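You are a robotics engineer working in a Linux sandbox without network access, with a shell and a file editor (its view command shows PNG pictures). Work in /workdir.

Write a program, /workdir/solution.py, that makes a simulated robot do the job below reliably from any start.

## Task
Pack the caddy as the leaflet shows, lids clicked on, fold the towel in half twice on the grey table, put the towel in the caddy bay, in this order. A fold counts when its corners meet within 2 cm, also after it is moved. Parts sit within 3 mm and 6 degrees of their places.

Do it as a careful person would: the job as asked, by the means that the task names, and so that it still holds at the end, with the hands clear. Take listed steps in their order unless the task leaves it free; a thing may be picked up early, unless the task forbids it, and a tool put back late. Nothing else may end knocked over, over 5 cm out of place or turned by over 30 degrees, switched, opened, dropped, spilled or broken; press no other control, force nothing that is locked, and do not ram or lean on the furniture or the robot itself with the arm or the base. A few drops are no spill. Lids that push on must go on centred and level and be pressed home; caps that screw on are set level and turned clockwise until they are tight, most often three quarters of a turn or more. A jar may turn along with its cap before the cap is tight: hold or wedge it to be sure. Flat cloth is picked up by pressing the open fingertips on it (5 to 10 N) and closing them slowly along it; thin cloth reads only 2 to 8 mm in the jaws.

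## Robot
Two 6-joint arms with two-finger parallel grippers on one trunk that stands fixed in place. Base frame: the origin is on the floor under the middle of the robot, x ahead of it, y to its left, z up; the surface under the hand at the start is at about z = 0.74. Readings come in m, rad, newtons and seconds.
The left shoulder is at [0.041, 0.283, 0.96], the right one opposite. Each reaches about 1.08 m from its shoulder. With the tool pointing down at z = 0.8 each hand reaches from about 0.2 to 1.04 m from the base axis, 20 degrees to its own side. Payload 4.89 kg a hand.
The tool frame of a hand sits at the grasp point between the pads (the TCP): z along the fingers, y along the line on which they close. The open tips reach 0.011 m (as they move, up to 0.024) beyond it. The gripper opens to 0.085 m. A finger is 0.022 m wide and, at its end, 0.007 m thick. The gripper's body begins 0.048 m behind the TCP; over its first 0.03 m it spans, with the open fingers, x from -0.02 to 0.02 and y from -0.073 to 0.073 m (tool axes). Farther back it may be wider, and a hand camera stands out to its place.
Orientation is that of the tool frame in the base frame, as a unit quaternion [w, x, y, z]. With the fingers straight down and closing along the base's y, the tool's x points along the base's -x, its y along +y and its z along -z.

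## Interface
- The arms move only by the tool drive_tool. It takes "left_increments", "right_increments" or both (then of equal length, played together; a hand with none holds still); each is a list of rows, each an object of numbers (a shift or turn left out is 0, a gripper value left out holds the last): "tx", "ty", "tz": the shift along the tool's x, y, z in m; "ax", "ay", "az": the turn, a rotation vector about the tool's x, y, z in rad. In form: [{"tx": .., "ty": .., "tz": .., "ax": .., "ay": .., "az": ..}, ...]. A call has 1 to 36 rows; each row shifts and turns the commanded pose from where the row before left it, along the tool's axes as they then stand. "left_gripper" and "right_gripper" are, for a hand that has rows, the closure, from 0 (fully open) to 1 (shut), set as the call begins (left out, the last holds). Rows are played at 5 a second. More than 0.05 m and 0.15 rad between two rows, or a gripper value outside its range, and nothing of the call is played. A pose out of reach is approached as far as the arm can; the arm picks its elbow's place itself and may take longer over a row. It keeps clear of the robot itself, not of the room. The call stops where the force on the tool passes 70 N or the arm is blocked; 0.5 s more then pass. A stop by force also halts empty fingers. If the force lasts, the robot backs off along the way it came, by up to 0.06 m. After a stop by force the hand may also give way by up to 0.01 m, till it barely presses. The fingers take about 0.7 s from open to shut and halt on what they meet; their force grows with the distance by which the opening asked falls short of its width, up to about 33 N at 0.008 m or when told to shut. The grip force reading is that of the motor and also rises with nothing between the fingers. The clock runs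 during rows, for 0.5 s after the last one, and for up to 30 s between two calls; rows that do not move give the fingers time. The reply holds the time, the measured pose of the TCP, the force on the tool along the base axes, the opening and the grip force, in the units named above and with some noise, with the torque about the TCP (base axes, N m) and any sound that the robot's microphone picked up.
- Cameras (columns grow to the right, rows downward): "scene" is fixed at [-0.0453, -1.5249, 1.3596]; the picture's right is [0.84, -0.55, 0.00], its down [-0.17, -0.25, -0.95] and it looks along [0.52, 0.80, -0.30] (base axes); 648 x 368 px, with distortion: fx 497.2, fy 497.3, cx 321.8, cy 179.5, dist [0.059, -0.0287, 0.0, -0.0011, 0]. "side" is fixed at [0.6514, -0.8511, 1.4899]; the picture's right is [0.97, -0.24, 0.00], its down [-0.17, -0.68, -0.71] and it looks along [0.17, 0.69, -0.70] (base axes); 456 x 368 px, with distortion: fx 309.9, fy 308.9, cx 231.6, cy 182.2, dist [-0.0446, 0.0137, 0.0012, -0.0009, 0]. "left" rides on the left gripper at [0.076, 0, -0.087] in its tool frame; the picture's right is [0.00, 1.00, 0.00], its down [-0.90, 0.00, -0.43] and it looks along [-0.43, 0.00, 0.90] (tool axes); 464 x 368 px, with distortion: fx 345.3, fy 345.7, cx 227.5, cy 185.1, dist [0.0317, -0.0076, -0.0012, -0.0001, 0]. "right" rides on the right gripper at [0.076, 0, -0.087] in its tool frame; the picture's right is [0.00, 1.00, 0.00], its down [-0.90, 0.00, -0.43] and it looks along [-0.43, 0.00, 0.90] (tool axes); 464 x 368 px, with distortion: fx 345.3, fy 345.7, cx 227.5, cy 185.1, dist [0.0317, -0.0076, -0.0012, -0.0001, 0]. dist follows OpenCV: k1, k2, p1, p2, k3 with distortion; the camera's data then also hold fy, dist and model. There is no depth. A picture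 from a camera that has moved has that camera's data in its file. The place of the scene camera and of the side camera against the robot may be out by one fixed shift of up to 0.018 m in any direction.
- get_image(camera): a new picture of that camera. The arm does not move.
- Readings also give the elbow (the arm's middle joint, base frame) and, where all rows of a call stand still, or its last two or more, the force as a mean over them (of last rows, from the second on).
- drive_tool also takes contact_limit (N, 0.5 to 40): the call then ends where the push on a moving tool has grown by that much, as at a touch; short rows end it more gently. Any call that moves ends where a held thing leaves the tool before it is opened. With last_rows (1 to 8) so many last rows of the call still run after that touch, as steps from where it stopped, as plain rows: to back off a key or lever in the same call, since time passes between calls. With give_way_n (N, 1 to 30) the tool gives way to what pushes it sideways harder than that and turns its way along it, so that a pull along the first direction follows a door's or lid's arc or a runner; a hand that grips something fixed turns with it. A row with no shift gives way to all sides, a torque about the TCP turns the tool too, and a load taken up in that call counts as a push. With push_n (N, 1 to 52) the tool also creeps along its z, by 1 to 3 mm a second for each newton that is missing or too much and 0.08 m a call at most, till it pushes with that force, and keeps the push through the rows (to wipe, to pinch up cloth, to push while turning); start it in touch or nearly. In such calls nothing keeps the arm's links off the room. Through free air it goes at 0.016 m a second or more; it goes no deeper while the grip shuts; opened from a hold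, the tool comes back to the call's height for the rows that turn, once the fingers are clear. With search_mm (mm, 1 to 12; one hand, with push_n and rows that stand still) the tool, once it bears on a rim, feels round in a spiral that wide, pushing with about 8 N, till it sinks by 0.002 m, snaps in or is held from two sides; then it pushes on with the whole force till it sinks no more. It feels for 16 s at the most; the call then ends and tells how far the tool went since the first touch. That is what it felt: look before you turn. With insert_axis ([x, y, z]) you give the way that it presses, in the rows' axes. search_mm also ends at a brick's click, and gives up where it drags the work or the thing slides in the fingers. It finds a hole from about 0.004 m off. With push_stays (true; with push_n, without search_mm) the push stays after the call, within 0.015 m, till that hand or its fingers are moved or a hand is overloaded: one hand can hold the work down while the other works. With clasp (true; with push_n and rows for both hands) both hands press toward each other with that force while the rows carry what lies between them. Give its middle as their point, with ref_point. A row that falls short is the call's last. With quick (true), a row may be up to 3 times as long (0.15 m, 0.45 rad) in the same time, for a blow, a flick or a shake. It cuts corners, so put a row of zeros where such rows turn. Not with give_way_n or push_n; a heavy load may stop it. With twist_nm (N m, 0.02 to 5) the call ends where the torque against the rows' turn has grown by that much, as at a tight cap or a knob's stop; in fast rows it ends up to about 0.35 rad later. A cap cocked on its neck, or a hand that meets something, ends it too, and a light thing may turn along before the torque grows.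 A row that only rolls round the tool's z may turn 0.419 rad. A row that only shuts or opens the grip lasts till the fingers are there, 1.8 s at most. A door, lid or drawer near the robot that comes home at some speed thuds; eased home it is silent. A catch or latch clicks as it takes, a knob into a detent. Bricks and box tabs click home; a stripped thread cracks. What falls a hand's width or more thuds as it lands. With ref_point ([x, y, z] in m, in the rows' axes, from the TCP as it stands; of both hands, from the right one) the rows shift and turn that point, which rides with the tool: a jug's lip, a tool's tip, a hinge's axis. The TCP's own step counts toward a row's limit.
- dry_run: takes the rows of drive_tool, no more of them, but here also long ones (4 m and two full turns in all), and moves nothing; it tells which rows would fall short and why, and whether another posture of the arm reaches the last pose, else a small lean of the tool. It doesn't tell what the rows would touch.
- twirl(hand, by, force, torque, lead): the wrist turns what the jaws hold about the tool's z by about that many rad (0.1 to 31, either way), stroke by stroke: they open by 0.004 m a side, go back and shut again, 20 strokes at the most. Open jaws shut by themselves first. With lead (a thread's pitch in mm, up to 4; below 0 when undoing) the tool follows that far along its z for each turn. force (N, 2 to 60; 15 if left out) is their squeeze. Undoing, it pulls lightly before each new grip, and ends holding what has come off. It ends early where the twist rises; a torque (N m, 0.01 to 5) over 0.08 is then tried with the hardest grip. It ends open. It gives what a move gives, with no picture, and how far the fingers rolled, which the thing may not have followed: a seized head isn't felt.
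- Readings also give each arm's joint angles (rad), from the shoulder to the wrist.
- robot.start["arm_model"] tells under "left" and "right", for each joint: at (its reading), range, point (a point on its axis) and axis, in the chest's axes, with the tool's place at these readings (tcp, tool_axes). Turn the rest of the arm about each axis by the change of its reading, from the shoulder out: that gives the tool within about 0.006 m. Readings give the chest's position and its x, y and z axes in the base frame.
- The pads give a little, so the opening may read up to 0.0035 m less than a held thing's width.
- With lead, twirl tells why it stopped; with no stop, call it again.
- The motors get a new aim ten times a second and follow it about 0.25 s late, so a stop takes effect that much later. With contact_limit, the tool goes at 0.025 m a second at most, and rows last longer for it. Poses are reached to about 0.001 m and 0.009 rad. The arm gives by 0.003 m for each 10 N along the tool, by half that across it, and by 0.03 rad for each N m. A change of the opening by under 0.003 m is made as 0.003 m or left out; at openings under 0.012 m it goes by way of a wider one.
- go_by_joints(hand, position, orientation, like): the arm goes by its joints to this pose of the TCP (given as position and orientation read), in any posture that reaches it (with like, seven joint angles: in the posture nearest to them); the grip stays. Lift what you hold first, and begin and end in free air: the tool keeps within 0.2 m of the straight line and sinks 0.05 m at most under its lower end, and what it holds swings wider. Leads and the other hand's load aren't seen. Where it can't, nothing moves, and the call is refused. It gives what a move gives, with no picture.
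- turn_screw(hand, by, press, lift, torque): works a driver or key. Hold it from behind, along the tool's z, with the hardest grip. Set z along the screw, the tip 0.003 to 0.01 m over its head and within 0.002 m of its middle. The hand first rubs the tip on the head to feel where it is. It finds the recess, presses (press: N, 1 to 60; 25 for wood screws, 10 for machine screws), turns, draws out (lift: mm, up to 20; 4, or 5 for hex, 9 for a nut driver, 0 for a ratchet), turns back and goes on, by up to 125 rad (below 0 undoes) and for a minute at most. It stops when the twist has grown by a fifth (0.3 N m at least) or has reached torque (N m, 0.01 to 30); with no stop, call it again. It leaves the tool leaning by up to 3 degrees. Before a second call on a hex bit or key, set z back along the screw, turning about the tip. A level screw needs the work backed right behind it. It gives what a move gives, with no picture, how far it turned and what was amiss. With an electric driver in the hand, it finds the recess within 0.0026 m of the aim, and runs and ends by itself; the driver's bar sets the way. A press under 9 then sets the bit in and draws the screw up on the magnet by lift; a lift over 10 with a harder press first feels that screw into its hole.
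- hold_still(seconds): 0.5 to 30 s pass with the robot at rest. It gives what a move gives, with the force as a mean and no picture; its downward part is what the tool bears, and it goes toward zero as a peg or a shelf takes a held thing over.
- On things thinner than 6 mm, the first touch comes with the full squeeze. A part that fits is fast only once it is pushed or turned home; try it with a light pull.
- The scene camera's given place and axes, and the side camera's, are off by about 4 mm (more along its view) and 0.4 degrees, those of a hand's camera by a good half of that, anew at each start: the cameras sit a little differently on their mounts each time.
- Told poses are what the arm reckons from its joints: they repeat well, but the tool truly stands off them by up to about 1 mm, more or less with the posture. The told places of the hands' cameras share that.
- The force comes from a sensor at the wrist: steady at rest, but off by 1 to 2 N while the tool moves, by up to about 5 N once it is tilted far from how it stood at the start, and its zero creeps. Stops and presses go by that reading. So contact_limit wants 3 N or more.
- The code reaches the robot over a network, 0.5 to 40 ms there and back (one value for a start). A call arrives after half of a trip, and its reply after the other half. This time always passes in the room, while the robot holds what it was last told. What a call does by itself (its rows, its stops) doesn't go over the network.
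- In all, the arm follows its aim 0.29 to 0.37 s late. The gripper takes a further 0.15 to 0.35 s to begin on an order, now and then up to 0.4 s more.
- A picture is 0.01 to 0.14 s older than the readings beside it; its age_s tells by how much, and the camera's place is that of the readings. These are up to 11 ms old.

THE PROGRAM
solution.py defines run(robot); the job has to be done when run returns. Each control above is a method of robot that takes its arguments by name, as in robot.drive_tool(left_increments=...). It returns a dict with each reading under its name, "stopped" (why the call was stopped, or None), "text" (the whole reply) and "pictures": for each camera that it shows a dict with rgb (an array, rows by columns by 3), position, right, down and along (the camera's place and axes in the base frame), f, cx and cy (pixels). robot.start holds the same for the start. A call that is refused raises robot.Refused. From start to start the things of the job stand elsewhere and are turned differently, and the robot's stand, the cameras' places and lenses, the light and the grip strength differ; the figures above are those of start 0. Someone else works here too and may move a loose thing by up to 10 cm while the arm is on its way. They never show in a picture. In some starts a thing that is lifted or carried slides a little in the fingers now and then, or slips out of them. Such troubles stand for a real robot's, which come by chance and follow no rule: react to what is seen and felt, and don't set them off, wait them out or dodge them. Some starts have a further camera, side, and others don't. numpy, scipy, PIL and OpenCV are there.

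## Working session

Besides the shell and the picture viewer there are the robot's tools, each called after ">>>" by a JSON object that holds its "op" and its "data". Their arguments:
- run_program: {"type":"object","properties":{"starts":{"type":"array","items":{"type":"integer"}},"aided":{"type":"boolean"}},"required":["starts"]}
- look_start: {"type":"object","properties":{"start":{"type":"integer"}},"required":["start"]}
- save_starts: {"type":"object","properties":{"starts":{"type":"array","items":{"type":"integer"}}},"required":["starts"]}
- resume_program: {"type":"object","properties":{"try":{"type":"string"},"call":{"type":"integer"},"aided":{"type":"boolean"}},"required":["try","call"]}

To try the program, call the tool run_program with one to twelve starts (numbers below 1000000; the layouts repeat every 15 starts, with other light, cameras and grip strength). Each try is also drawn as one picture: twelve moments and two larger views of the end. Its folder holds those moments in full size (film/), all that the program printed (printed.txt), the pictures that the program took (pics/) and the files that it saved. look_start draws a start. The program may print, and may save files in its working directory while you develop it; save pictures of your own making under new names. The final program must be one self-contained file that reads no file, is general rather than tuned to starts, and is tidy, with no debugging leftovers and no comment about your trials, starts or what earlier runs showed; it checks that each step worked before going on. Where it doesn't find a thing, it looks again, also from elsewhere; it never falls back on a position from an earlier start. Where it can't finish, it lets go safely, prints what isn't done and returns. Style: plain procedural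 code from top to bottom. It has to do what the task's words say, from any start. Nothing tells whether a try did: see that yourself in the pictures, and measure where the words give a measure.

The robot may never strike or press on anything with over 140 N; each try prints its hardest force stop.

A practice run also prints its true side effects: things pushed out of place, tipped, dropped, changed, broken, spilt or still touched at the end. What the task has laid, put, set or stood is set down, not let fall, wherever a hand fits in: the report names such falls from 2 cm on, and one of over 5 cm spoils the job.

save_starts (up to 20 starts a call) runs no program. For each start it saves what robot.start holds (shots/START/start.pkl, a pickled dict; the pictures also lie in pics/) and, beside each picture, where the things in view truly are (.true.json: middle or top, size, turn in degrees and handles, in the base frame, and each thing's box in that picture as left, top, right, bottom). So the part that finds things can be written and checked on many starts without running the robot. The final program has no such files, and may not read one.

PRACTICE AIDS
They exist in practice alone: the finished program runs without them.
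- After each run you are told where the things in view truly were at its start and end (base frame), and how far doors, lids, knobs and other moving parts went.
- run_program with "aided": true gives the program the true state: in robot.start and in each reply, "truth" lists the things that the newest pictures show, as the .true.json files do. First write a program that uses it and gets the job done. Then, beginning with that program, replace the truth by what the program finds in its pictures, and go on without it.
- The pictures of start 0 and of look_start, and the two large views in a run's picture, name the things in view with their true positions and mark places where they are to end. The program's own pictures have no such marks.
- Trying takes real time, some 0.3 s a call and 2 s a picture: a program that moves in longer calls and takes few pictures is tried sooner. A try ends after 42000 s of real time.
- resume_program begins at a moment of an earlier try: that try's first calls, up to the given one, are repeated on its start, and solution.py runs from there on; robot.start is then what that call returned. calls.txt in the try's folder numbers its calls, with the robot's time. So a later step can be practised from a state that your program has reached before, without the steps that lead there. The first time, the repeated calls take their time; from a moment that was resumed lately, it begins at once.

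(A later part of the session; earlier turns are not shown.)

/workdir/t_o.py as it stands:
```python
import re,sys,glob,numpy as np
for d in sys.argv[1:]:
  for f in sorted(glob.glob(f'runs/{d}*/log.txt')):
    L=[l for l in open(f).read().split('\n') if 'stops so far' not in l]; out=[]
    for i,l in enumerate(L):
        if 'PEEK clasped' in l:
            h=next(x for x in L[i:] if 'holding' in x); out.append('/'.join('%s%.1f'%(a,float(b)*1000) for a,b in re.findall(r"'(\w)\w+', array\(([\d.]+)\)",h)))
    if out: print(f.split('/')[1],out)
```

>>> {"op": "run_program", "data": {"starts": [108,109,110,111,112,113,114,115,116,117,118,119], "aided": true}}

```text
start 108: the program ran to its end; ended at 868 s after 502 calls; force stops 0; side effects: none; picture: runs/024_start108/film.png
truly, at the start (base frame, m): training caddy middle [0.77, -0.474, 0.77], turned -87.0 degrees; caddy divider middle [0.965, -0.374, 0.782], turned -90.0 degrees; caddy divider middle [0.965, -0.41, 0.782], turned -90.0 degrees; caddy divider middle [0.965, -0.446, 0.782], turned -90.0 degrees; black stopwatch middle [0.973, -0.537, 0.75], turned 8.0 degrees; sports bottle middle [0.858, -0.23, 0.81], turned 112.0 degrees; sports bottle middle [1.034, 0.133, 0.81], turned 106.0 degrees; sports bottle middle [0.951, -0.067, 0.81], turned -102.0 degrees; sports bottle middle [0.956, -0.201, 0.81], turned -54.0 degrees; bottle lid middle [0.831, -0.035, 0.757], turned -54.0 degrees; bottle lid middle [0.725, -0.146, 0.757], turned -106.0 degrees; bottle lid middle [0.737, -0.227, 0.757], turned -169.0 degrees; bottle lid middle [0.691, -0.051, 0.757], turned -165.0 degrees; towel middle [0.816, 0.233, 0.756], its own corners [[0.888, 0.33, 0.744], [0.895, 0.172, 0.743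], [0.808, 0.181, 0.785], [0.65, 0.316, 0.743]], 40% lying open; grey table top [0.945, -0.175, 0.74], turned -90.0 degrees; caddy bay top [0.735, -0.448, 0.744], turned -87.0 degrees
truly, at the end (base frame, m): training caddy middle [0.769, -0.475, 0.77], turned -88.0 degrees; caddy divider middle [0.86, -0.376, 0.782], turned -88.0 degrees; caddy divider middle [0.863, -0.444, 0.782], turned -88.0 degrees; caddy divider middle [0.866, -0.512, 0.782], turned -88.0 degrees; black stopwatch middle [0.715, -0.613, 0.754], turned -88.0 degrees; sports bottle middle [0.858, -0.343, 0.814], turned 110.0 degrees; sports bottle middle [0.861, -0.41, 0.814], turned 81.0 degrees; sports bottle middle [0.863, -0.48, 0.814], turned -112.0 degrees; sports bottle middle [0.868, -0.546, 0.814], turned -56.0 degrees; bottle lid middle [0.858, -0.343, 0.889], turned -69.0 degrees; bottle lid middle [0.861, -0.41, 0.889], turned -148.0 degrees; bottle lid middle [0.863, -0.48, 0.889], turned -171.0 degrees; bottle lid middle [0.868, -0.546, 0.889], turned -179.0 degrees; towel middle [0.746, -0.446, 0.758], its own corners [[0.796, -0.556, 0.761], [0.792, -0.554, 0.754], [0.796, -0.551, 0.747], [0.793, -0.549, 0.774]], 25% lying open; grey table top [0.945, -0.175, 0.74], turned -90.0 degrees; caddy bay top [0.734, -0.449, 0.744], turned -88.0 degrees

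start 109: the program ran to its end; ended at 755 s after 456 calls; force stops 0; side effects: none; picture: runs/024_start109/film.png
truly, at the start (base frame, m): training caddy middle [0.77, -0.477, 0.77], turned -90.0 degrees; caddy divider middle [0.965, -0.424, 0.782], turned -90.0 degrees; caddy divider middle [0.965, -0.46, 0.782], turned -90.0 degrees; caddy divider middle [0.965, -0.496, 0.782], turned -90.0 degrees; black stopwatch middle [0.901, -0.753, 0.75], turned -17.0 degrees; sports bottle middle [0.914, -0.261, 0.81], turned -102.0 degrees; sports bottle middle [0.927, 0.035, 0.81], turned -37.0 degrees; sports bottle middle [1.006, -0.257, 0.81], turned 91.0 degrees; sports bottle middle [0.946, -0.064, 0.81], turned 97.0 degrees; bottle lid middle [0.69, -0.228, 0.757], turned 74.0 degrees; bottle lid middle [0.664, -0.039, 0.757], turned -147.0 degrees; bottle lid middle [0.849, -0.073, 0.757], turned -64.0 degrees; bottle lid middle [0.798, -0.2, 0.757], turned 117.0 degrees; towel middle [0.789, 0.164, 0.756], its own corners [[0.856, 0.259, 0.744], [0.876, 0.1, 0.743], [0.751, 0.115, 0.81], [0.619, 0.256, 0.743]], 42% lying open; grey table top [0.945, -0.225, 0.74], turned -90.0 degrees; caddy bay top [0.736, -0.449, 0.744], turned -90.0 degrees
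truly, at the end (base frame, m): training caddy middle [0.768, -0.476, 0.77], turned -90.0 degrees; caddy divider middle [0.863, -0.381, 0.782], turned -90.0 degrees; caddy divider middle [0.863, -0.449, 0.782], turned -90.0 degrees; caddy divider middle [0.863, -0.517, 0.782], turned -90.0 degrees; black stopwatch middle [0.709, -0.612, 0.754], turned -90.0 degrees; sports bottle middle [0.861, -0.346, 0.814], turned -106.0 degrees; sports bottle middle [0.861, -0.415, 0.814], turned -56.0 degrees; sports bottle middle [0.863, -0.483, 0.814], turned 90.0 degrees; sports bottle middle [0.861, -0.55, 0.814], turned 85.0 degrees; bottle lid middle [0.861, -0.346, 0.89], turned 75.0 degrees; bottle lid middle [0.861, -0.415, 0.889], turned -168.0 degrees; bottle lid middle [0.863, -0.483, 0.889], turned -79.0 degrees; bottle lid middle [0.861, -0.55, 0.889], turned 110.0 degrees; towel middle [0.741, -0.449, 0.757], its own corners [[0.787, -0.559, 0.76], [0.792, -0.56, 0.754], [0.793, -0.554, 0.747], [0.787, -0.55, 0.774]], 25% lying open; grey table top [0.945, -0.225, 0.74], turned -90.0 degrees; caddy bay top [0.734, -0.449, 0.744], turned -90.0 degrees

start 110: the program ran to its end; ended at 880 s after 541 calls; force stops 0; side effects: none; picture: runs/024_start110/film.png
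truly, at the start (base frame, m): training caddy middle [0.775, -0.337, 0.77], turned -90.0 degrees; caddy divider middle [0.965, -0.274, 0.782], turned -90.0 degrees; caddy divider middle [0.965, -0.31, 0.782], turned -90.0 degrees; caddy divider middle [0.965, -0.346, 0.782], turned -90.0 degrees; black stopwatch middle [0.81, -0.577, 0.75], turned 104.0 degrees; sports bottle middle [0.992, -0.092, 0.81], turned -69.0 degrees; sports bottle middle [0.966, 0.039, 0.81], turned -141.0 degrees; sports bottle middle [0.867, -0.088, 0.81], turned 94.0 degrees; sports bottle middle [0.706, -0.121, 0.81], turned 110.0 degrees; bottle lid middle [0.917, 0.169, 0.757], turned -11.0 degrees; bottle lid middle [0.67, 0.022, 0.757], turned 123.0 degrees; bottle lid middle [0.837, 0.048, 0.757], turned -20.0 degrees; bottle lid middle [0.78, -0.032, 0.757], turned 0.0 degrees; towel middle [0.795, 0.348, 0.756], its own corners [[0.863, 0.45, 0.744], [0.871, 0.288, 0.743], [0.744, 0.202, 0.743], [0.621, 0.431, 0.743]], 44% lying open; grey table top [0.945, -0.075, 0.74], turned -90.0 degrees; caddy bay top [0.741, -0.31, 0.744], turned -90.0 degrees
truly, at the end (base frame, m): training caddy middle [0.775, -0.338, 0.77], turned -90.0 degrees; caddy divider middle [0.87, -0.242, 0.782], turned -90.0 degrees; caddy divider middle [0.869, -0.31, 0.782], turned -90.0 degrees; caddy divider middle [0.869, -0.378, 0.782], turned -90.0 degrees; black stopwatch middle [0.714, -0.473, 0.754], turned -89.0 degrees; sports bottle middle [0.87, -0.209, 0.814], turned -82.0 degrees; sports bottle middle [0.871, -0.276, 0.814], turned -165.0 degrees; sports bottle middle [0.87, -0.345, 0.814], turned 80.0 degrees; sports bottle middle [0.87, -0.413, 0.814], turned 96.0 degrees; bottle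 lid middle [0.87, -0.209, 0.889], turned -42.0 degrees; bottle lid middle [0.871, -0.276, 0.889], turned 94.0 degrees; bottle lid middle [0.87, -0.345, 0.889], turned -43.0 degrees; bottle lid middle [0.87, -0.413, 0.889], turned -19.0 degrees; towel middle [0.748, -0.309, 0.757], its own corners [[0.799, -0.414, 0.77], [0.797, -0.413, 0.747], [0.795, -0.416, 0.752], [0.795, -0.422, 0.765]], 26% lying open; grey table top [0.945, -0.075, 0.74], turned -90.0 degrees; caddy bay top [0.741, -0.31, 0.744], turned -90.0 degrees

start 111: the program ran to its end; ended at 913 s after 552 calls; force stops 0; side effects: none; picture: runs/024_start111/film.png
truly, at the start (base frame, m): training caddy middle [0.772, -0.348, 0.77], turned -94.0 degrees; caddy divider middle [0.965, -0.274, 0.782], turned -90.0 degrees; caddy divider middle [0.965, -0.31, 0.782], turned -90.0 degrees; caddy divider middle [0.965, -0.346, 0.782], turned -90.0 degrees; black stopwatch middle [0.953, -0.59, 0.75], turned -3.0 degrees; sports bottle middle [1.012, 0.07, 0.81], turned -44.0 degrees; sports bottle middle [0.914, -0.092, 0.81], turned 47.0 degrees; sports bottle middle [0.979, -0.201, 0.81], turned 172.0 degrees; sports bottle middle [0.688, 0.011, 0.81], turned 40.0 degrees; bottle lid middle [0.724, 0.114, 0.757], turned -177.0 degrees; bottle lid middle [0.793, -0.117, 0.757], turned -37.0 degrees; bottle lid middle [0.775, -0.014, 0.757], turned 73.0 degrees; bottle lid middle [0.676, -0.087, 0.757], turned -128.0 degrees; towel middle [0.806, 0.329, 0.756], its own corners [[0.876, 0.424, 0.743], [0.89, 0.267, 0.742], [0.762, 0.206, 0.76], [0.639, 0.424, 0.743]], 43% lying open; grey table top [0.945, -0.075, 0.74], turned -90.0 degrees; caddy bay top [0.74, -0.318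, 0.744], turned -94.0 degrees
truly, at the end (base frame, m): training caddy middle [0.77, -0.347, 0.77], turned -94.0 degrees; caddy divider middle [0.871, -0.258, 0.782], turned -93.0 degrees; caddy divider middle [0.867, -0.326, 0.782], turned -93.0 degrees; caddy divider middle [0.862, -0.394, 0.782], turned -94.0 degrees; black stopwatch middle [0.702, -0.48, 0.754], turned -93.0 degrees; sports bottle middle [0.873, -0.226, 0.814], turned -73.0 degrees; sports bottle middle [0.87, -0.294, 0.814], turned 32.0 degrees; sports bottle middle [0.865, -0.359, 0.814], turned 164.0 degrees; sports bottle middle [0.861, -0.428, 0.814], turned 13.0 degrees; bottle lid middle [0.873, -0.226, 0.889], turned 150.0 degrees; bottle lid middle [0.87, -0.294, 0.889], turned -68.0 degrees; bottle lid middle [0.865, -0.359, 0.889], turned 50.0 degrees; bottle lid middle [0.861, -0.428, 0.889], turned -149.0 degrees; towel middle [0.747, -0.316, 0.758], its own corners [[0.784, -0.431, 0.759], [0.782, -0.429, 0.753], [0.783, -0.43, 0.747], [0.788, -0.418, 0.773]], 25% lying open; grey table top [0.945, -0.075, 0.74], turned -90.0 degrees; caddy bay top [0.738, -0.318, 0.744], turned -94.0 degrees

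start 112: the program ran to its end; ended at 1354 s after 817 calls; force stops 0; side effects: none; picture: runs/024_start112/film.png
truly, at the start (base frame, m): training caddy middle [0.775, -0.387, 0.77], turned -90.0 degrees; caddy divider middle [0.965, -0.324, 0.782], turned -90.0 degrees; caddy divider middle [0.965, -0.36, 0.782], turned -90.0 degrees; caddy divider middle [0.965, -0.396, 0.782], turned -90.0 degrees; black stopwatch middle [0.981, -0.551, 0.75], turned 24.0 degrees; sports bottle middle [0.862, -0.067, 0.81], turned -95.0 degrees; sports bottle middle [0.851, 0.055, 0.81], turned 44.0 degrees; sports bottle middle [0.785, -0.167, 0.81], turned -14.0 degrees; sports bottle middle [1.007, -0.167, 0.81], turned -51.0 degrees; bottle lid middle [0.705, -0.159, 0.757], turned 174.0 degrees; bottle lid middle [0.972, -0.04, 0.757], turned 36.0 degrees; bottle lid middle [0.725, 0.085, 0.757], turned 111.0 degrees; bottle lid middle [0.721, -0.075, 0.757], turned -37.0 degrees; towel middle [0.804, 0.278, 0.756], its own corners [[0.889, 0.358, 0.743], [0.885, 0.196, 0.743], [0.785, 0.249, 0.786], [0.656, 0.398, 0.743]], 39% lying open; grey table top [0.945, -0.125, 0.74], turned -90.0 degrees; caddy bay top [0.741, -0.36, 0.744], turned -90.0 degrees
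truly, at the end (base frame, m): training caddy middle [0.774, -0.387, 0.77], turned -90.0 degrees; caddy divider middle [0.868, -0.291, 0.782], turned -90.0 degrees; caddy divider middle [0.868, -0.359, 0.782], turned -90.0 degrees; caddy divider middle [0.869, -0.427, 0.782], turned -90.0 degrees; black stopwatch middle [0.715, -0.523, 0.754], turned -90.0 degrees; sports bottle middle [0.869, -0.256, 0.814], turned -111.0 degrees; sports bottle middle [0.869, -0.324, 0.814], turned 21.0 degrees; sports bottle middle [0.869, -0.394, 0.814], turned -23.0 degrees; sports bottle middle [0.868, -0.461, 0.814], turned -59.0 degrees; bottle lid middle [0.869, -0.256, 0.889], turned 133.0 degrees; bottle lid middle [0.869, -0.324, 0.889], turned 26.0 degrees; bottle lid middle [0.869, -0.394, 0.889], turned 83.0 degrees; bottle lid middle [0.868, -0.461, 0.889], turned -69.0 degrees; towel middle [0.75, -0.357, 0.756], its own corners [[0.812, -0.46, 0.76], [0.803, -0.465, 0.753], [0.803, -0.461, 0.747], [0.797, -0.457, 0.776]], 26% lying open; grey table top [0.945, -0.125, 0.74], turned -90.0 degrees; caddy bay top [0.74, -0.359, 0.744], turned -90.0 degrees

start 113: the program ran to its end; ended at 1521 s after 904 calls; force stops 0; side effects: tc towel is still touched; picture: runs/024_start113/film.png
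truly, at the start (base frame, m): training caddy middle [0.758, -0.419, 0.77], turned -94.0 degrees; caddy divider middle [0.965, -0.374, 0.782], turned -90.0 degrees; caddy divider middle [0.965, -0.41, 0.782], turned -90.0 degrees; caddy divider middle [0.965, -0.446, 0.782], turned -90.0 degrees; black stopwatch middle [0.969, -0.577, 0.75], turned -159.0 degrees; sports bottle middle [1.054, -0.116, 0.81], turned 69.0 degrees; sports bottle middle [0.78, -0.168, 0.81], turned 89.0 degrees; sports bottle middle [0.988, -0.225, 0.81], turned -112.0 degrees; sports bottle middle [0.814, 0.048, 0.81], turned -127.0 degrees; bottle lid middle [1.032, -0.007, 0.757], turned 54.0 degrees; bottle lid middle [0.912, -0.074, 0.757], turned 152.0 degrees; bottle lid middle [0.712, -0.089, 0.757], turned -63.0 degrees; bottle lid middle [0.657, -0.198, 0.757], turned 25.0 degrees; towel middle [0.79, 0.216, 0.757], its own corners [[0.853, 0.314, 0.743], [0.873, 0.16, 0.742], [0.771, 0.122, 0.783], [0.618, 0.298, 0.743]], 41% lying open; grey table top [0.945, -0.175, 0.74], turned -90.0 degrees; caddy bay top [0.726, -0.39, 0.744], turned -94.0 degrees
truly, at the end (base frame, m): training caddy middle [0.757, -0.42, 0.77], turned -94.0 degrees; caddy divider middle [0.858, -0.332, 0.782], turned -94.0 degrees; caddy divider middle [0.854, -0.4, 0.782], turned -94.0 degrees; caddy divider middle [0.85, -0.468, 0.782], turned -94.0 degrees; black stopwatch middle [0.688, -0.552, 0.754], turned -94.0 degrees; sports bottle middle [0.86, -0.3, 0.814], turned 55.0 degrees; sports bottle middle [0.856, -0.367, 0.814], turned 75.0 degrees; sports bottle middle [0.851, -0.435, 0.814], turned -120.0 degrees; sports bottle middle [0.845, -0.502, 0.814], turned -148.0 degrees; bottle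 lid middle [0.86, -0.3, 0.889], turned 34.0 degrees; bottle lid middle [0.856, -0.367, 0.889], turned 136.0 degrees; bottle lid middle [0.851, -0.435, 0.889], turned -82.0 degrees; bottle lid middle [0.845, -0.502, 0.889], turned -46.0 degrees; towel middle [0.812, 0.086, 0.748], its own corners [[0.837, -0.143, 0.743], [0.912, -0.076, 0.745], [0.843, 0.309, 0.755], [0.633, 0.213, 0.745]], 67% lying open; grey table top [0.945, -0.175, 0.74], turned -90.0 degrees; caddy bay top [0.725, -0.39, 0.744], turned -94.0 degrees

start 114: the program ran to its end; ended at 902 s after 550 calls; force stops 0; side effects: none; picture: runs/024_start114/film.png
truly, at the start (base frame, m): training caddy middle [0.75, -0.524, 0.77], turned -89.0 degrees; caddy divider middle [0.965, -0.424, 0.782], turned -90.0 degrees; caddy divider middle [0.965, -0.46, 0.782], turned -90.0 degrees; caddy divider middle [0.965, -0.496, 0.782], turned -90.0 degrees; black stopwatch middle [0.886, -0.768, 0.75], turned 74.0 degrees; sports bottle middle [0.857, -0.064, 0.81], turned 41.0 degrees; sports bottle middle [0.923, -0.272, 0.81], turned -129.0 degrees; sports bottle middle [0.995, -0.119, 0.81], turned -101.0 degrees; sports bottle middle [1.016, 0.011, 0.81], turned -29.0 degrees; bottle lid middle [0.723, -0.012, 0.757], turned -169.0 degrees; bottle lid middle [0.73, -0.138, 0.757], turned 172.0 degrees; bottle lid middle [0.823, -0.276, 0.757], turned -6.0 degrees; bottle lid middle [0.652, -0.223, 0.757], turned -81.0 degrees; towel middle [0.788, 0.179, 0.757], its own corners [[0.855, 0.273, 0.744], [0.87, 0.116, 0.742], [0.766, 0.089, 0.79], [0.622, 0.268, 0.743]], 41% lying open; grey table top [0.945, -0.225, 0.74], turned -90.0 degrees; caddy bay top [0.716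, -0.497, 0.744], turned -89.0 degrees
truly, at the end (base frame, m): training caddy middle [0.748, -0.524, 0.77], turned -89.0 degrees; caddy divider middle [0.842, -0.428, 0.782], turned -89.0 degrees; caddy divider middle [0.842, -0.496, 0.782], turned -89.0 degrees; caddy divider middle [0.844, -0.564, 0.782], turned -89.0 degrees; black stopwatch middle [0.689, -0.661, 0.754], turned -89.0 degrees; sports bottle middle [0.842, -0.392, 0.814], turned 27.0 degrees; sports bottle middle [0.847, -0.462, 0.814], turned -127.0 degrees; sports bottle middle [0.841, -0.53, 0.814], turned -107.0 degrees; sports bottle middle [0.84, -0.597, 0.814], turned -50.0 degrees; bottle lid middle [0.842, -0.392, 0.889], turned 155.0 degrees; bottle lid middle [0.847, -0.462, 0.889], turned 160.0 degrees; bottle lid middle [0.841, -0.53, 0.889], turned -4.0 degrees; bottle lid middle [0.84, -0.597, 0.889], turned -89.0 degrees; towel middle [0.722, -0.494, 0.757], its own corners [[0.771, -0.606, 0.759], [0.771, -0.6, 0.753], [0.773, -0.599, 0.747], [0.768, -0.595, 0.777]], 25% lying open; grey table top [0.945, -0.225, 0.74], turned -90.0 degrees; caddy bay top [0.714, -0.497, 0.744], turned -89.0 degrees

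start 115: the program ran to its end; ended at 1326 s after 786 calls; force stops 0; side effects: none; picture: runs/024_start115/film.png
truly, at the start (base frame, m): training caddy middle [0.764, -0.369, 0.77], turned -91.0 degrees; caddy divider middle [0.965, -0.274, 0.782], turned -90.0 degrees; caddy divider middle [0.965, -0.31, 0.782], turned -90.0 degrees; caddy divider middle [0.965, -0.346, 0.782], turned -90.0 degrees; black stopwatch middle [0.961, -0.438, 0.75], turned -22.0 degrees; sports bottle middle [0.864, -0.087, 0.81], turned 76.0 degrees; sports bottle middle [0.869, 0.178, 0.81], turned -94.0 degrees; sports bottle middle [1.033, 0.131, 0.81], turned 143.0 degrees; sports bottle middle [0.851, 0.008, 0.81], turned -10.0 degrees; bottle lid middle [0.733, -0.129, 0.757], turned 131.0 degrees; bottle lid middle [0.732, 0.019, 0.757], turned -66.0 degrees; bottle lid middle [0.952, -0.117, 0.757], turned -127.0 degrees; bottle lid middle [0.967, 0.042, 0.757], turned -169.0 degrees; towel middle [0.797, 0.349, 0.756], its own corners [[0.842, 0.454, 0.743], [0.896, 0.293, 0.743], [0.783, 0.316, 0.778], [0.61, 0.401, 0.743]], 42% lying open; grey table top [0.945, -0.075, 0.74], turned -90.0 degrees; caddy bay top [0.731, -0.341, 0.744], turned -91.0 degrees
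truly, at the end (base frame, m): training caddy middle [0.762, -0.369, 0.77], turned -91.0 degrees; caddy divider middle [0.859, -0.275, 0.782], turned -91.0 degrees; caddy divider middle [0.857, -0.343, 0.782], turned -91.0 degrees; caddy divider middle [0.856, -0.411, 0.782], turned -91.0 degrees; black stopwatch middle [0.701, -0.503, 0.754], turned -91.0 degrees; sports bottle middle [0.859, -0.24, 0.814], turned 61.0 degrees; sports bottle middle [0.858, -0.307, 0.814], turned -113.0 degrees; sports bottle middle [0.857, -0.378, 0.814], turned 115.0 degrees; sports bottle middle [0.855, -0.444, 0.814], turned -37.0 degrees; bottle lid middle [0.859, -0.24, 0.889], turned 118.0 degrees; bottle lid middle [0.858, -0.307, 0.889], turned -91.0 degrees; bottle lid middle [0.857, -0.378, 0.889], turned -132.0 degrees; bottle lid middle [0.855, -0.444, 0.889], turned 180.0 degrees; towel middle [0.74, -0.336, 0.756], its own corners [[0.788, -0.443, 0.754], [0.788, -0.44, 0.761], [0.782, -0.447, 0.767], [0.785, -0.448, 0.75]], 26% lying open; grey table top [0.945, -0.075, 0.74], turned -90.0 degrees; caddy bay top [0.729, -0.341, 0.744], turned -91.0 degrees

start 116: the program ran to its end; ended at 748 s after 433 calls; force stops 0; side effects: none; picture: runs/024_start116/film.png
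truly, at the start (base frame, m): training caddy middle [0.778, -0.333, 0.77], turned -88.0 degrees; caddy divider middle [0.965, -0.224, 0.782], turned -90.0 degrees; caddy divider middle [0.965, -0.26, 0.782], turned -90.0 degrees; caddy divider middle [0.965, -0.296, 0.782], turned -90.0 degrees; black stopwatch middle [0.886, -0.586, 0.75], turned -71.0 degrees; sports bottle middle [0.977, -0.111, 0.81], turned -65.0 degrees; sports bottle middle [0.662, 0.052, 0.81], turned -147.0 degrees; sports bottle middle [0.831, 0.045, 0.81], turned -83.0 degrees; sports bottle middle [0.963, 0.12, 0.81], turned -25.0 degrees; bottle lid middle [0.842, 0.181, 0.757], turned 168.0 degrees; bottle lid middle [0.788, -0.093, 0.757], turned -141.0 degrees; bottle lid middle [0.693, 0.185, 0.757], turned -128.0 degrees; bottle lid middle [0.879, -0.054, 0.757], turned 169.0 degrees; towel middle [0.834, 0.397, 0.757], its own corners [[0.86, 0.486, 0.743], [0.942, 0.344, 0.746], [0.829, 0.285, 0.783], [0.651, 0.443, 0.743]], 40% lying open; grey table top [0.945, -0.025, 0.74], turned -90.0 degrees; caddy bay top [0.743, -0.307, 0.744], turned -88.0 degrees
truly, at the end (base frame, m): training caddy middle [0.776, -0.333, 0.77], turned -88.0 degrees; caddy divider middle [0.868, -0.235, 0.782], turned -88.0 degrees; caddy divider middle [0.87, -0.303, 0.782], turned -88.0 degrees; caddy divider middle [0.872, -0.371, 0.782], turned -88.0 degrees; black stopwatch middle [0.722, -0.47, 0.754], turned -89.0 degrees; sports bottle middle [0.867, -0.201, 0.814], turned -74.0 degrees; sports bottle middle [0.87, -0.27, 0.814], turned -178.0 degrees; sports bottle middle [0.872, -0.336, 0.814], turned -104.0 degrees; sports bottle middle [0.874, -0.405, 0.814], turned -46.0 degrees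; bottle lid middle [0.867, -0.201, 0.889], turned 137.0 degrees; bottle lid middle [0.87, -0.27, 0.889], turned -153.0 degrees; bottle lid middle [0.872, -0.336, 0.889], turned -161.0 degrees; bottle lid middle [0.874, -0.405, 0.889], turned 155.0 degrees; towel middle [0.753, -0.305, 0.758], its own corners [[0.798, -0.417, 0.758], [0.802, -0.412, 0.751], [0.806, -0.408, 0.747], [0.799, -0.404, 0.778]], 25% lying open; grey table top [0.945, -0.025, 0.74], turned -90.0 degrees; caddy bay top [0.742, -0.307, 0.744], turned -88.0 degrees

start 117: the program ran to its end; ended at 832 s after 465 calls; force stops 0; side effects: none; picture: runs/024_start117/film.png
truly, at the start (base frame, m): training caddy middle [0.761, -0.395, 0.77], turned -84.0 degrees; caddy divider middle [0.965, -0.224, 0.782], turned -90.0 degrees; caddy divider middle [0.965, -0.26, 0.782], turned -90.0 degrees; caddy divider middle [0.965, -0.296, 0.782], turned -90.0 degrees; black stopwatch middle [0.972, -0.38, 0.75], turned -154.0 degrees; sports bottle middle [0.725, -0.128, 0.81], turned -108.0 degrees; sports bottle middle [0.799, -0.015, 0.81], turned 115.0 degrees; sports bottle middle [1.038, -0.076, 0.81], turned 89.0 degrees; sports bottle middle [0.92, -0.006, 0.81], turned 98.0 degrees; bottle lid middle [0.878, 0.157, 0.757], turned -149.0 degrees; bottle lid middle [0.732, 0.133, 0.757], turned -67.0 degrees; bottle lid middle [0.675, -0.007, 0.757], turned -171.0 degrees; bottle lid middle [0.897, -0.099, 0.757], turned 44.0 degrees; towel middle [0.859, 0.318, 0.756], its own corners [[0.93, 0.416, 0.743], [0.938, 0.256, 0.743], [0.853, 0.263, 0.773], [0.692, 0.411, 0.743]], 41% lying open; caddy bay top [0.724, -0.372, 0.744], turned -84.0 degrees
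truly, at the end (base frame, m): training caddy middle [0.758, -0.396, 0.77], turned -84.0 degrees; caddy divider middle [0.842, -0.291, 0.782], turned -83.0 degrees; caddy divider middle [0.849, -0.358, 0.782], turned -84.0 degrees; caddy divider middle [0.857, -0.426, 0.782], turned -83.0 degrees; black stopwatch middle [0.715, -0.537, 0.754], turned -84.0 degrees; sports bottle middle [0.839, -0.257, 0.814], turned -111.0 degrees; sports bottle middle [0.846, -0.325, 0.814], turned 106.0 degrees; sports bottle middle [0.854, -0.392, 0.814], turned 80.0 degrees; sports bottle middle [0.861, -0.459, 0.814], turned 86.0 degrees; bottle lid middle [0.839, -0.257, 0.889], turned -174.0 degrees; bottle lid middle [0.846, -0.325, 0.889], turned -92.0 degrees; bottle lid middle [0.854, -0.392, 0.889], turned 172.0 degrees; bottle lid middle [0.861, -0.459, 0.889], turned 38.0 degrees; towel middle [0.733, -0.372, 0.758], its own corners [[0.786, -0.482, 0.759], [0.788, -0.478, 0.754], [0.79, -0.472, 0.747], [0.787, -0.469, 0.774]], 25% lying open; grey table top [0.945, -0.025, 0.74], turned -90.0 degrees; caddy bay top [0.722, -0.373, 0.744], turned -84.0 degrees

start 118: the program ran to its end; ended at 1133 s after 651 calls; force stops 0; side effects: none; picture: runs/024_start118/film.png
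truly, at the start (base frame, m): training caddy middle [0.767, -0.477, 0.77], turned -89.0 degrees; caddy divider middle [0.965, -0.424, 0.782], turned -90.0 degrees; caddy divider middle [0.965, -0.46, 0.782], turned -90.0 degrees; caddy divider middle [0.965, -0.496, 0.782], turned -90.0 degrees; black stopwatch middle [0.902, -0.708, 0.75], turned 11.0 degrees; sports bottle middle [0.904, -0.064, 0.81], turned 96.0 degrees; sports bottle middle [0.861, -0.235, 0.81], turned -55.0 degrees; sports bottle middle [0.701, -0.241, 0.81], turned 72.0 degrees; sports bottle middle [0.947, -0.193, 0.81], turned -88.0 degrees; bottle lid middle [0.777, -0.143, 0.757], turned 144.0 degrees; bottle lid middle [0.98, -0.276, 0.757], turned -65.0 degrees; bottle lid middle [0.669, -0.055, 0.757], turned -155.0 degrees; bottle lid middle [0.802, -0.037, 0.757], turned -94.0 degrees; towel middle [0.823, 0.186, 0.758], its own corners [[0.888, 0.278, 0.743], [0.902, 0.121, 0.743], [0.806, 0.122, 0.809], [0.656, 0.267, 0.743]], 39% lying open; grey table top [0.945, -0.225, 0.74], turned -90.0 degrees; caddy bay top [0.732, -0.45, 0.744], turned -89.0 degrees
truly, at the end (base frame, m): training caddy middle [0.763, -0.476, 0.77], turned -89.0 degrees; caddy divider middle [0.856, -0.379, 0.782], turned -89.0 degrees; caddy divider middle [0.857, -0.447, 0.782], turned -89.0 degrees; caddy divider middle [0.859, -0.515, 0.782], turned -89.0 degrees; black stopwatch middle [0.706, -0.612, 0.754], turned -90.0 degrees; sports bottle middle [0.856, -0.344, 0.814], turned 83.0 degrees; sports bottle middle [0.857, -0.413, 0.814], turned -58.0 degrees; sports bottle middle [0.858, -0.481, 0.814], turned 87.0 degrees; sports bottle middle [0.859, -0.549, 0.814], turned -96.0 degrees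; bottle lid middle [0.856, -0.344, 0.889], turned 134.0 degrees; bottle lid middle [0.857, -0.413, 0.889], turned -72.0 degrees; bottle lid middle [0.858, -0.481, 0.889], turned -174.0 degrees; bottle lid middle [0.859, -0.549, 0.889], turned -111.0 degrees; towel middle [0.737, -0.449, 0.757], its own corners [[0.789, -0.549, 0.77], [0.793, -0.551, 0.75], [0.787, -0.557, 0.752], [0.788, -0.558, 0.763]], 26% lying open; grey table top [0.945, -0.225, 0.74], turned -90.0 degrees; caddy bay top [0.729, -0.449, 0.744], turned -89.0 degrees

start 119: the program ran to its end; ended at 983 s after 576 calls; force stops 0; side effects: none; picture: runs/024_start119/film.png
truly, at the start (base frame, m): training caddy middle [0.757, -0.336, 0.77], turned -88.0 degrees; caddy divider middle [0.965, -0.274, 0.782], turned -90.0 degrees; caddy divider middle [0.965, -0.31, 0.782], turned -90.0 degrees; caddy divider middle [0.965, -0.346, 0.782], turned -90.0 degrees; black stopwatch middle [0.973, -0.444, 0.75], turned 143.0 degrees; sports bottle middle [1.017, -0.046, 0.81], turned -141.0 degrees; sports bottle middle [0.729, -0.088, 0.81], turned -31.0 degrees; sports bottle middle [0.828, -0.101, 0.81], turned 156.0 degrees; sports bottle middle [0.698, 0.025, 0.81], turned 102.0 degrees; bottle lid middle [0.998, 0.133, 0.757], turned 96.0 degrees; bottle lid middle [0.965, -0.192, 0.757], turned 130.0 degrees; bottle lid middle [0.908, 0.124, 0.757], turned 125.0 degrees; bottle lid middle [0.823, 0.002, 0.757], turned -69.0 degrees; towel middle [0.798, 0.34, 0.756], its own corners [[0.865, 0.443, 0.743], [0.878, 0.291, 0.742], [0.72, 0.183, 0.743], [0.653, 0.434, 0.743]], 41% lying open; grey table top [0.945, -0.075, 0.74], turned -90.0 degrees; caddy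 bay top [0.723, -0.31, 0.744], turned -88.0 degrees
truly, at the end (base frame, m): training caddy middle [0.757, -0.333, 0.77], turned -88.0 degrees; caddy divider middle [0.85, -0.235, 0.782], turned -88.0 degrees; caddy divider middle [0.851, -0.303, 0.782], turned -88.0 degrees; caddy divider middle [0.853, -0.371, 0.782], turned -88.0 degrees; black stopwatch middle [0.702, -0.47, 0.754], turned -89.0 degrees; sports bottle middle [0.849, -0.2, 0.814], turned -155.0 degrees; sports bottle middle [0.85, -0.268, 0.814], turned -46.0 degrees; sports bottle middle [0.852, -0.337, 0.814], turned 146.0 degrees; sports bottle middle [0.854, -0.405, 0.814], turned 78.0 degrees; bottle lid middle [0.849, -0.2, 0.889], turned 69.0 degrees; bottle lid middle [0.85, -0.268, 0.889], turned 126.0 degrees; bottle lid middle [0.852, -0.337, 0.889], turned 99.0 degrees; bottle lid middle [0.854, -0.405, 0.889], turned -87.0 degrees; towel middle [0.729, -0.308, 0.757], its own corners [[0.781, -0.413, 0.753], [0.785, -0.417, 0.758], [0.785, -0.407, 0.764], [0.785, -0.41, 0.749]], 26% lying open; grey table top [0.945, -0.075, 0.74], turned -90.0 degrees; caddy bay top [0.723, -0.307, 0.744], turned -88.0 degrees
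```

```bash
cd /workdir; python3 t_acc.py 024; for s in $(seq 108 119); do echo "== $s"; grep -E "Trying again|Not done|Stopped|variant|PACKED|CAP|wall" runs/024_start$s/log.txt | cut -c1-200; done
```

```text
024_start108 pre [-2.1  2.2 -1.5  0.2 -0.9 -0.9  0.8  1. ] end [-1.4 -0.8 -0.7  0.1 -1.1 -1.9  1.5 -0. ] |end| [1.6 0.7 2.2 1.5] err [ 1.1 -0.4  0.2 -0.2 -0.2 -0.4 -0.8 -0.4]
024_start109 pre [-1.6  0.8 -1.6  0.8  0.4 -0.3  0.4  0.7] end [-1.9  0.8 -1.9 -0.3  0.1 -0.3 -1.9  0.7] |end| [2.  1.9 0.3 2. ] err [ 0.3  0.1  0.5  0.7 -0.2 -0.1 -0.8 -0. ]
024_start110 pre [ 1.4 -0.7 -0.6  1.3 -0.6 -0.7  0.4  2.3] end [ 0.4 -0.7  1.4  0.3  0.4 -0.7  0.4 -0.7] |end| [0.9 1.5 0.9 0.9] err [-0.1  0.5  0.2 -0.2  0.3 -0.1  0.6 -0. ]
024_start111 pre [-1.5 -0.8 -0.7 -1.9 -0.1  1.   0.6  0.9] end [-0.6 -1.7  1.2 -1.7  0.7  1.1  1.5 -0.1] |end| [1.8 2.1 1.3 1.5] err [ 0.3  0.9 -0.5  0.3 -1.3  0.2 -1.5  0.2]
024_start112 pre [-0.6  0.2  0.4  1.2  0.4 -1.8 -0.6  1.2] end [ 0.4  1.2  0.4  1.2  0.4 -0.8 -0.6  0.2] |end| [1.3 1.3 0.9 0.6] err [ 0.3  0.5 -0.1 -0.2 -0.3  0.5  0.3  0.1]
024_start113 pre [-0.6 -1.2 -0.9 -0.4 -0.1 -1.5 -0.5  0.3] end [-0.7 -2.2 -0.  -1.3 -0.3 -1.5 -1.6 -0.8] |end| [2.3 1.3 1.5 1.8] err [ 1.6 -0.4  0.  -0.2 -0.5  0.4 -0.5 -0.7]
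024_start114 pre [-0.4  0.9 -1.5  1.   1.3  1.9  0.1  0.9] end [ 1.3  1.4  5.1 -0.7 -2.1 -0.5 -4.3  0.5] |end| [1.9 5.1 2.2 4.3] err [-0.   0.2 -0.1  0.3 -0.4 -0.4  1.6 -0.4]
024_start115 pre [ 0.9  2.1  1.1  0.1 -1.7  0.  -0.5  1.1] end [-0.1  1.1  0.1  2.1  0.3 -0.9 -0.5  1.1] |end| [1.1 2.1 1.  1.2] err [-0.9 -0.  -0.7  0.2  0.1  0.5  0.2  0.2]
024_start116 pre [ 0.8 -0.4  1.4 -1.4  1.1  0.5  0.7 -0.5] end [ 0.7 -0.4  1.2 -1.4  0.9  0.6  0.5 -0.5] |end| [0.7 1.9 1.1 0.7] err [ 0.5  0.6 -0.4  0.1 -0.3  0.3 -0.  -0.5]
024_start117 pre [-0.6  1.2 -0.7  0.8  0.1  0.3  1.1  0.9] end [ 0.3  0.1  0.2 -0.3  1.1  0.2  1.1  0.9] |end| [0.3 0.3 1.1 1.4] err [ 0.4 -1.1  0.3 -0.6  0.4 -0.1 -0.9  0. ]
024_start118 pre [ 0.5  0.6  0.3  0.6  0.1  1.6 -0.1 -0.4] end [ 0.5  0.9  0.3 -0.1  0.1 -0.1 -0.1 -0.1] |end| [1.  0.3 0.1 0.1] err [-0.2  0.7 -0.9 -0.2 -0.4  0.4 -0.5  0.4]
024_start119 pre [-0.4  3.2 -0.8  1.2 -0.2  2.1  0.4  1. ] end [ 1.5  0.6  0.2  0.6 -0.3 -0.4 -0.6 -0.4] |end| [1.6 0.6 0.5 0.8] err [ 0.3 -0.9  0.2 -0.9 -0.4 -1.1 -0.5 -1. ]
div-c [ 0.1 -0.2] [0.3 0.6]
pre [-0.3  0.7 -0.4  0.3 -0.   0.2  0.2  0.8] [1.  1.3 1.  1.  0.8 1.2 0.5 0.7]
end [ 0.   0.   0.6 -0.1  0.  -0.4 -0.4  0.1] [1.  1.1 1.6 1.1 0.9 0.8 1.6 0.6]
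end-pre [ 0.4 -0.7  1.  -0.4  0.  -0.6 -0.6 -0.7] [0.9 1.2 1.9 0.9 1.2 1.  1.4 0.9]
meas-pre [ 0.3  0.1 -0.1 -0.1 -0.3  0.  -0.2 -0.2] [0.6 0.6 0.4 0.4 0.4 0.4 0.8 0.4]
over 3: 0.041666666666666664 0.041666666666666664
== 108
[ 584.2 c329] Trying again: the black stopwatch slipped out of the fingers
[ 641.9 c363] PACKED
[ 780.2 c453] variant inset 0.0360
[ 867.6 c502] wall 4391.9675
== 109
[ 208.2 c126] Trying again: the orange bottle slipped out of the fingers
[ 521.3 c306] PACKED
[ 656.6 c396] variant inset 0.0360
[ 755.0 c456] wall 4122.1808
== 110
[ 593.1 c363] PACKED
[ 792.6 c492] variant inset 0.0360
[ 879.9 c541] wall 4745.0327
== 111
[ 562.4 c333] PACKED
[ 827.7 c503] variant inset 0.0360
[ 913.2 c552] wall 5248.0635
== 112
[ 278.5 c170] Trying again: the orange bottle slipped out of the fingers
[ 614.6 c367] PACKED
[ 767.2 c466] variant inset 0.0240
[ 832.1 c507] Trying again: not all four layers of the towel reach its corner
[ 989.6 c597] Trying again: can't make out a short side of the towel
[1267.1 c768] variant inset 0.0240
[1353.8 c817] wall 8281.5778
== 113
[ 385.0 c214] Trying again: the yellow lid slipped out of the fingers
[ 559.2 c315] Trying again: the black stopwatch slipped out of the fingers
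[ 619.0 c351] PACKED
[ 855.9 c498] Trying again: the towel's corners don't meet
[ 992.1 c580] Trying again: the towel doesn't lie open
[1012.4 c596] Trying again: the towel isn't in the fingers
[1037.6 c614] Trying again: the towel isn't in the fingers
[1166.0 c690] Trying again: the towel slipped or caught: stopped in row 14 (right hand): the held thing left the tool; the commanded pose is now the measured one
[1347.1 c797] Trying again: the towel doesn't lie open
[1452.8 c859] Trying again: the towel doesn't lie open
[1520.8 c904] CAP reached
[1520.8 c904] wall 9223.4723
== 114
[ 676.9 c411] PACKED
[ 814.2 c501] variant inset 0.0360
[ 901.7 c550] wall 4588.4454
== 115
[ 116.7 c75] Trying again: the grey divider slipped out of the fingers
[ 249.9 c143] Trying again: the yellow bottle slipped out of the fingers
[ 672.9 c383] PACKED
[ 769.3 c445] Trying again: the towel doesn't lie open
[ 868.1 c506] Trying again: the towel doesn't lie open
[1032.7 c608] Trying again: the towel doesn't lie open
[1217.4 c726] variant inset 0.0240
[1325.9 c786] wall 8337.6727
== 116
[ 521.0 c294] PACKED
[ 662.0 c384] variant inset 0.0360
[ 748.1 c433] wall 4228.6944
== 117
[ 140.5 c84] Trying again: the red bottle slipped out of the fingers
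[ 600.0 c326] PACKED
[ 739.2 c416] variant inset 0.0360
[ 831.8 c465] wall 4316.5555
== 118
[  73.4 c48] Trying again: the grey divider slipped out of the fingers
[ 338.7 c180] Trying again: the green bottle slipped out of the fingers
[ 439.0 c235] Trying again: the orange bottle slipped out of the fingers
[ 722.1 c399] Trying again: the black stopwatch slipped out of the fingers
[ 782.7 c437] Trying again: the stopwatch doesn't lie right in its pocket
[ 841.3 c473] PACKED
[1042.1 c602] variant inset 0.0360
[1133.4 c651] wall 5279.6429
== 119
[ 661.7 c385] Trying again: the stopwatch doesn't lie right in its pocket
[ 696.6 c402] Trying again: the fingers met something at the black stopwatch
[ 757.2 c436] PACKED
[ 897.2 c527] variant inset 0.0360
[ 983.2 c576] wall 4715.5957
```

```bash
cd /workdir; cat t_acc.py t_q.py; python3 t_q.py 024; python3 t_o.py 024
```

```text
import pickle,glob,sys,numpy as np,re
np.set_printoptions(precision=1,suppress=True,linewidth=200)
def offs(truth):
    g=lambda n:[t for t in truth if t['name']==n]
    div=g('caddy divider'); bay=g('caddy bay'); cad=g('training caddy')
    if len(div)<3 or not cad: return None
    D=np.array([d['centre'][:2] for d in div]); D=D[np.argsort(-D[:,1])]
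    if np.abs(np.linalg.norm(np.diff(D,axis=0),axis=1)-0.068).max()>0.004: return None
    a=np.radians(cad[0]['yaw']+90); ex=np.array([np.cos(a),np.sin(a)]); ey=np.array([-ex[1],ex[0]])
    c=np.array(cad[0]['centre'][:2])+0.0948*ex+0.0275*ey
    out=np.full((4,2),np.nan)
    for b in g('sports bottle'):
        p=np.array(b['centre'][:2])-(D.mean(0)+c)/2; q=np.array([p@ex,p@ey]); k=int(round(1.5-q[1]/0.068))
        if 0<=k<4 and abs(q[0])<0.01: out[k]=(q-[0,(1.5-k)*0.068])*1000
    return out,(D.mean(0)-c)@np.c_[ex,ey]*1000
A=[];B=[];M=[];C=[]
for run in sys.argv[1].split(','):
  for d in sorted(glob.glob(f'runs/{run}_start*')):
    fs=sorted(glob.glob(d+'/*.pkl')); lid=[i for i,f in enumerate(fs) if 'click_lid' in f]; w=[f for f in fs if 'stow_watch' in f]
    if not lid or not w: continue
    pre=None
    for f in fs[lid[0]::-1][:4]:
        r=offs(pickle.load(open(f,'rb'))[1] or [])
        if r and np.isfinite(r[0]).all(): pre=r[0]; break
    _,t,_,st=pickle.load(open(w[-1],'rb')); r=offs(t or [])
    if pre is None or r is None: continue
    m=np.array([st['mouth'].get(c,[np.nan]*2) for c in st['order']])*1000
    print(d[5:],'pre',pre.ravel(),'end',r[0].ravel(),'|end|',np.linalg.norm(r[0],axis=1),'err',(m-pre).ravel())
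    A.append(pre);B.append(r[0]);M.append(m);C.append(r[1])
A,B,M=map(np.array,(A,B,M))
print('div-c',np.mean(C,0),np.std(C,0))
for n,X in (('pre',A),('end',B),('end-pre',B-A),('meas-pre',M-A)): print(n,np.nanmean(X,0).ravel(),np.nanstd(X,0).ravel())
print('over 3:',(np.linalg.norm(B,axis=2)>3).mean(),(np.linalg.norm(A,axis=2)>3).mean())
import re,sys,glob,numpy as np
for d in sys.argv[1:]:
  for f in sorted(glob.glob(f'runs/{d}*/log.txt')):
    L=open(f).read().split('\n'); on=False; out=[]
    for l in L:
        if 'PEEK fold1' in l and 'not seen' not in l:
            c=np.array(eval(re.search(r'\[\[.*?\]\]',l).group(0))); 
            up=[0,1] if c[:2,2].sum()>c[2:,2].sum() else [3,2]
            if length:=0: pass
            ul,ur=sorted(up,key=lambda k:-c[k,1]); order=[3-ur,ur,ul,3-ul]; on=True; out.append(f.split('/')[1])
        if not on: continue
        if 'rectangle' in l and len(out)<3: pass
        m=re.search(r'PEEK (.*?) (\[\[.*?\]\]).*tips (.*)',l)
        if m and m.group(1) in('fold1','clasped','over','opened','fold2','end'):
            c=np.array(eval(m.group(2)))[order]; t=eval(m.group(3)); tag=m.group(1)
            if tag=='fold1': out.append('f1 dR %d dL %d'%(c[1,1]-c[0,1],c[2,1]-c[3,1])); n=0
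            elif tag=='clasped' and n==0: out.append('| clasp 3rd %d top %d'%(c[2,1]-t[0][1],c[3,1]-t[0][1])); n=1
            elif tag=='over': out.append('| over tip %d u%s'%(c[0,1]-t[0][1],(c[0,1]-c[1:,1]).tolist()))
            elif tag in('opened','fold2'): out.append('| %s u%s'%(tag[:2],(c[0,1]-c[1:,1]).tolist())+(' v%s'%(c[0,0]-c[1:,0]).tolist() if tag=='fold2' else ''))
            elif tag=='end': out.append('| end u%s v%s'%((c[1:,0]-c[0,0]).tolist(),(c[0,1]-c[1:,1]).tolist())); print(' '.join(out).replace(', ',',')); out=[]; on=False
024_start108 f1 dR 3 dL 1 | clasp 3rd 28 top 27 | over tip -40 u[-3,-14,-14] | op u[-2,-5,4] | fo u[-2,-6,2] v[8,7,-1] | end u[-4,0,-3] v[3,5,-2]
024_start109 f1 dR 4 dL 1 | clasp 3rd 28 top 27 | op u[-4,-265,-261] | over tip -55 u[-4,-12,-18] | op u[-4,-12,-4] | fo u[-4,-12,-7] v[5,7,-1] | end u[-1,-6,-6] v[6,5,-4]
024_start110 f1 dR -2 dL -3 | clasp 3rd 21 top 24 | over tip -40 u[2,-22,-12] | op u[2,-7,7] | fo u[2,-7,5] v[7,16,5] | end u[-2,-2,2] v[3,9,1]
024_start111 f1 dR -2 dL -1 | clasp 3rd 30 top 27 | over tip -38 u[2,-11,-12] | op u[1,-9,5] | fo u[1,-9,5] v[11,11,1] | end u[-1,1,5] v[-1,1,-12]
024_start112 f1 dR 12 dL 1 | clasp 3rd 16 top 17 | over tip -27 u[-10,-14,-5] | op u[-11,-7,3] | fo u[-11,-7,3] v[-46,4,-4] | over tip -239 u[-4,-269,-268] | op u[-4,-268,-268] 024_start112 f1 dR 2 dL 1 | clasp 3rd 17 top 15 | over tip -26 u[-1,-12,-7] | op u[-2,-12,-4] | fo u[-2,-5,4] v[9,6,-1] | end u[0,9,-6] v[4,-1,-4]
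024_start114 f1 dR 3 dL 0 | clasp 3rd 29 top 22 | over tip -42 u[-3,-15,-15] | op u[-2,-7,0] | fo u[-3,-10,-2] v[6,12,0] | end u[-2,-2,-5] v[1,7,-4]
024_start115 f1 dR 0 dL -8 | clasp 3rd 2 top 15 | op u[0,-259,-269] | over tip -38 u[2,-18,-1] | op u[1,-7,6] | fo u[1,-8,5] v[-3,-7,-5] | end u[3,3,-3] v[-5,-8,-1]
024_start116 f1 dR 3 dL 0 | clasp 3rd 31 top 24 | over tip -41 u[-3,-14,-16] | op u[-2,-8,-1] | fo u[-3,-10,-2] v[6,10,0] | end u[-4,-8,-7] v[4,9,-4]
024_start117 f1 dR 0 dL -1 | clasp 3rd 27 top 25 | over tip -40 u[0,-14,-15] | op u[0,-8,3] | fo u[0,-10,2] v[7,12,0] | end u[-2,-4,-3] v[6,10,-3]
024_start118 f1 dR 1 dL -2 | clasp 3rd 25 top 26 | over tip -42 u[-1,-22,-13] | op u[-1,-8,4] | fo u[-1,-9,3] v[3,6,-6] | end u[-6,-5,-4] v[6,7,-2]
024_start119 f1 dR 2 dL -3 | clasp 3rd 26 top 30 | over tip -40 u[-1,-17,-7] | op u[-2,-10,3] | fo u[0,-10,4] v[3,8,-5] | end u[-4,0,0] v[3,7,-3]
024_start108 ['l2.7/r2.7', 'l4.8', 'r9.2']
024_start109 ['r3.1/l2.9', 'l5.3', 'l4.8', 'r9.6']
024_start110 ['l2.7/r2.7', 'l4.7', 'r9.5']
024_start111 ['r2.8/l2.8', 'l4.8', 'r10.0']
024_start112 ['r3.6/l2.8', 'l4.8', 'r7.6', 'r2.8/l2.8', 'l4.8', 'r9.2']
024_start113 ['r3.6/l2.8']
024_start114 ['l2.9/r2.9', 'l4.7', 'r9.1']
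024_start115 ['r2.9/l3.3', 'l5.9', 'l4.4', 'r9.2']
024_start116 ['l2.7/r2.7', 'l4.7', 'r9.7']
024_start117 ['r2.9/l2.9', 'l4.8', 'r9.6']
024_start118 ['l2.7/r2.7', 'l4.8', 'r9.2']
024_start119 ['l2.8/r2.8', 'l4.8', 'r9.6']
```

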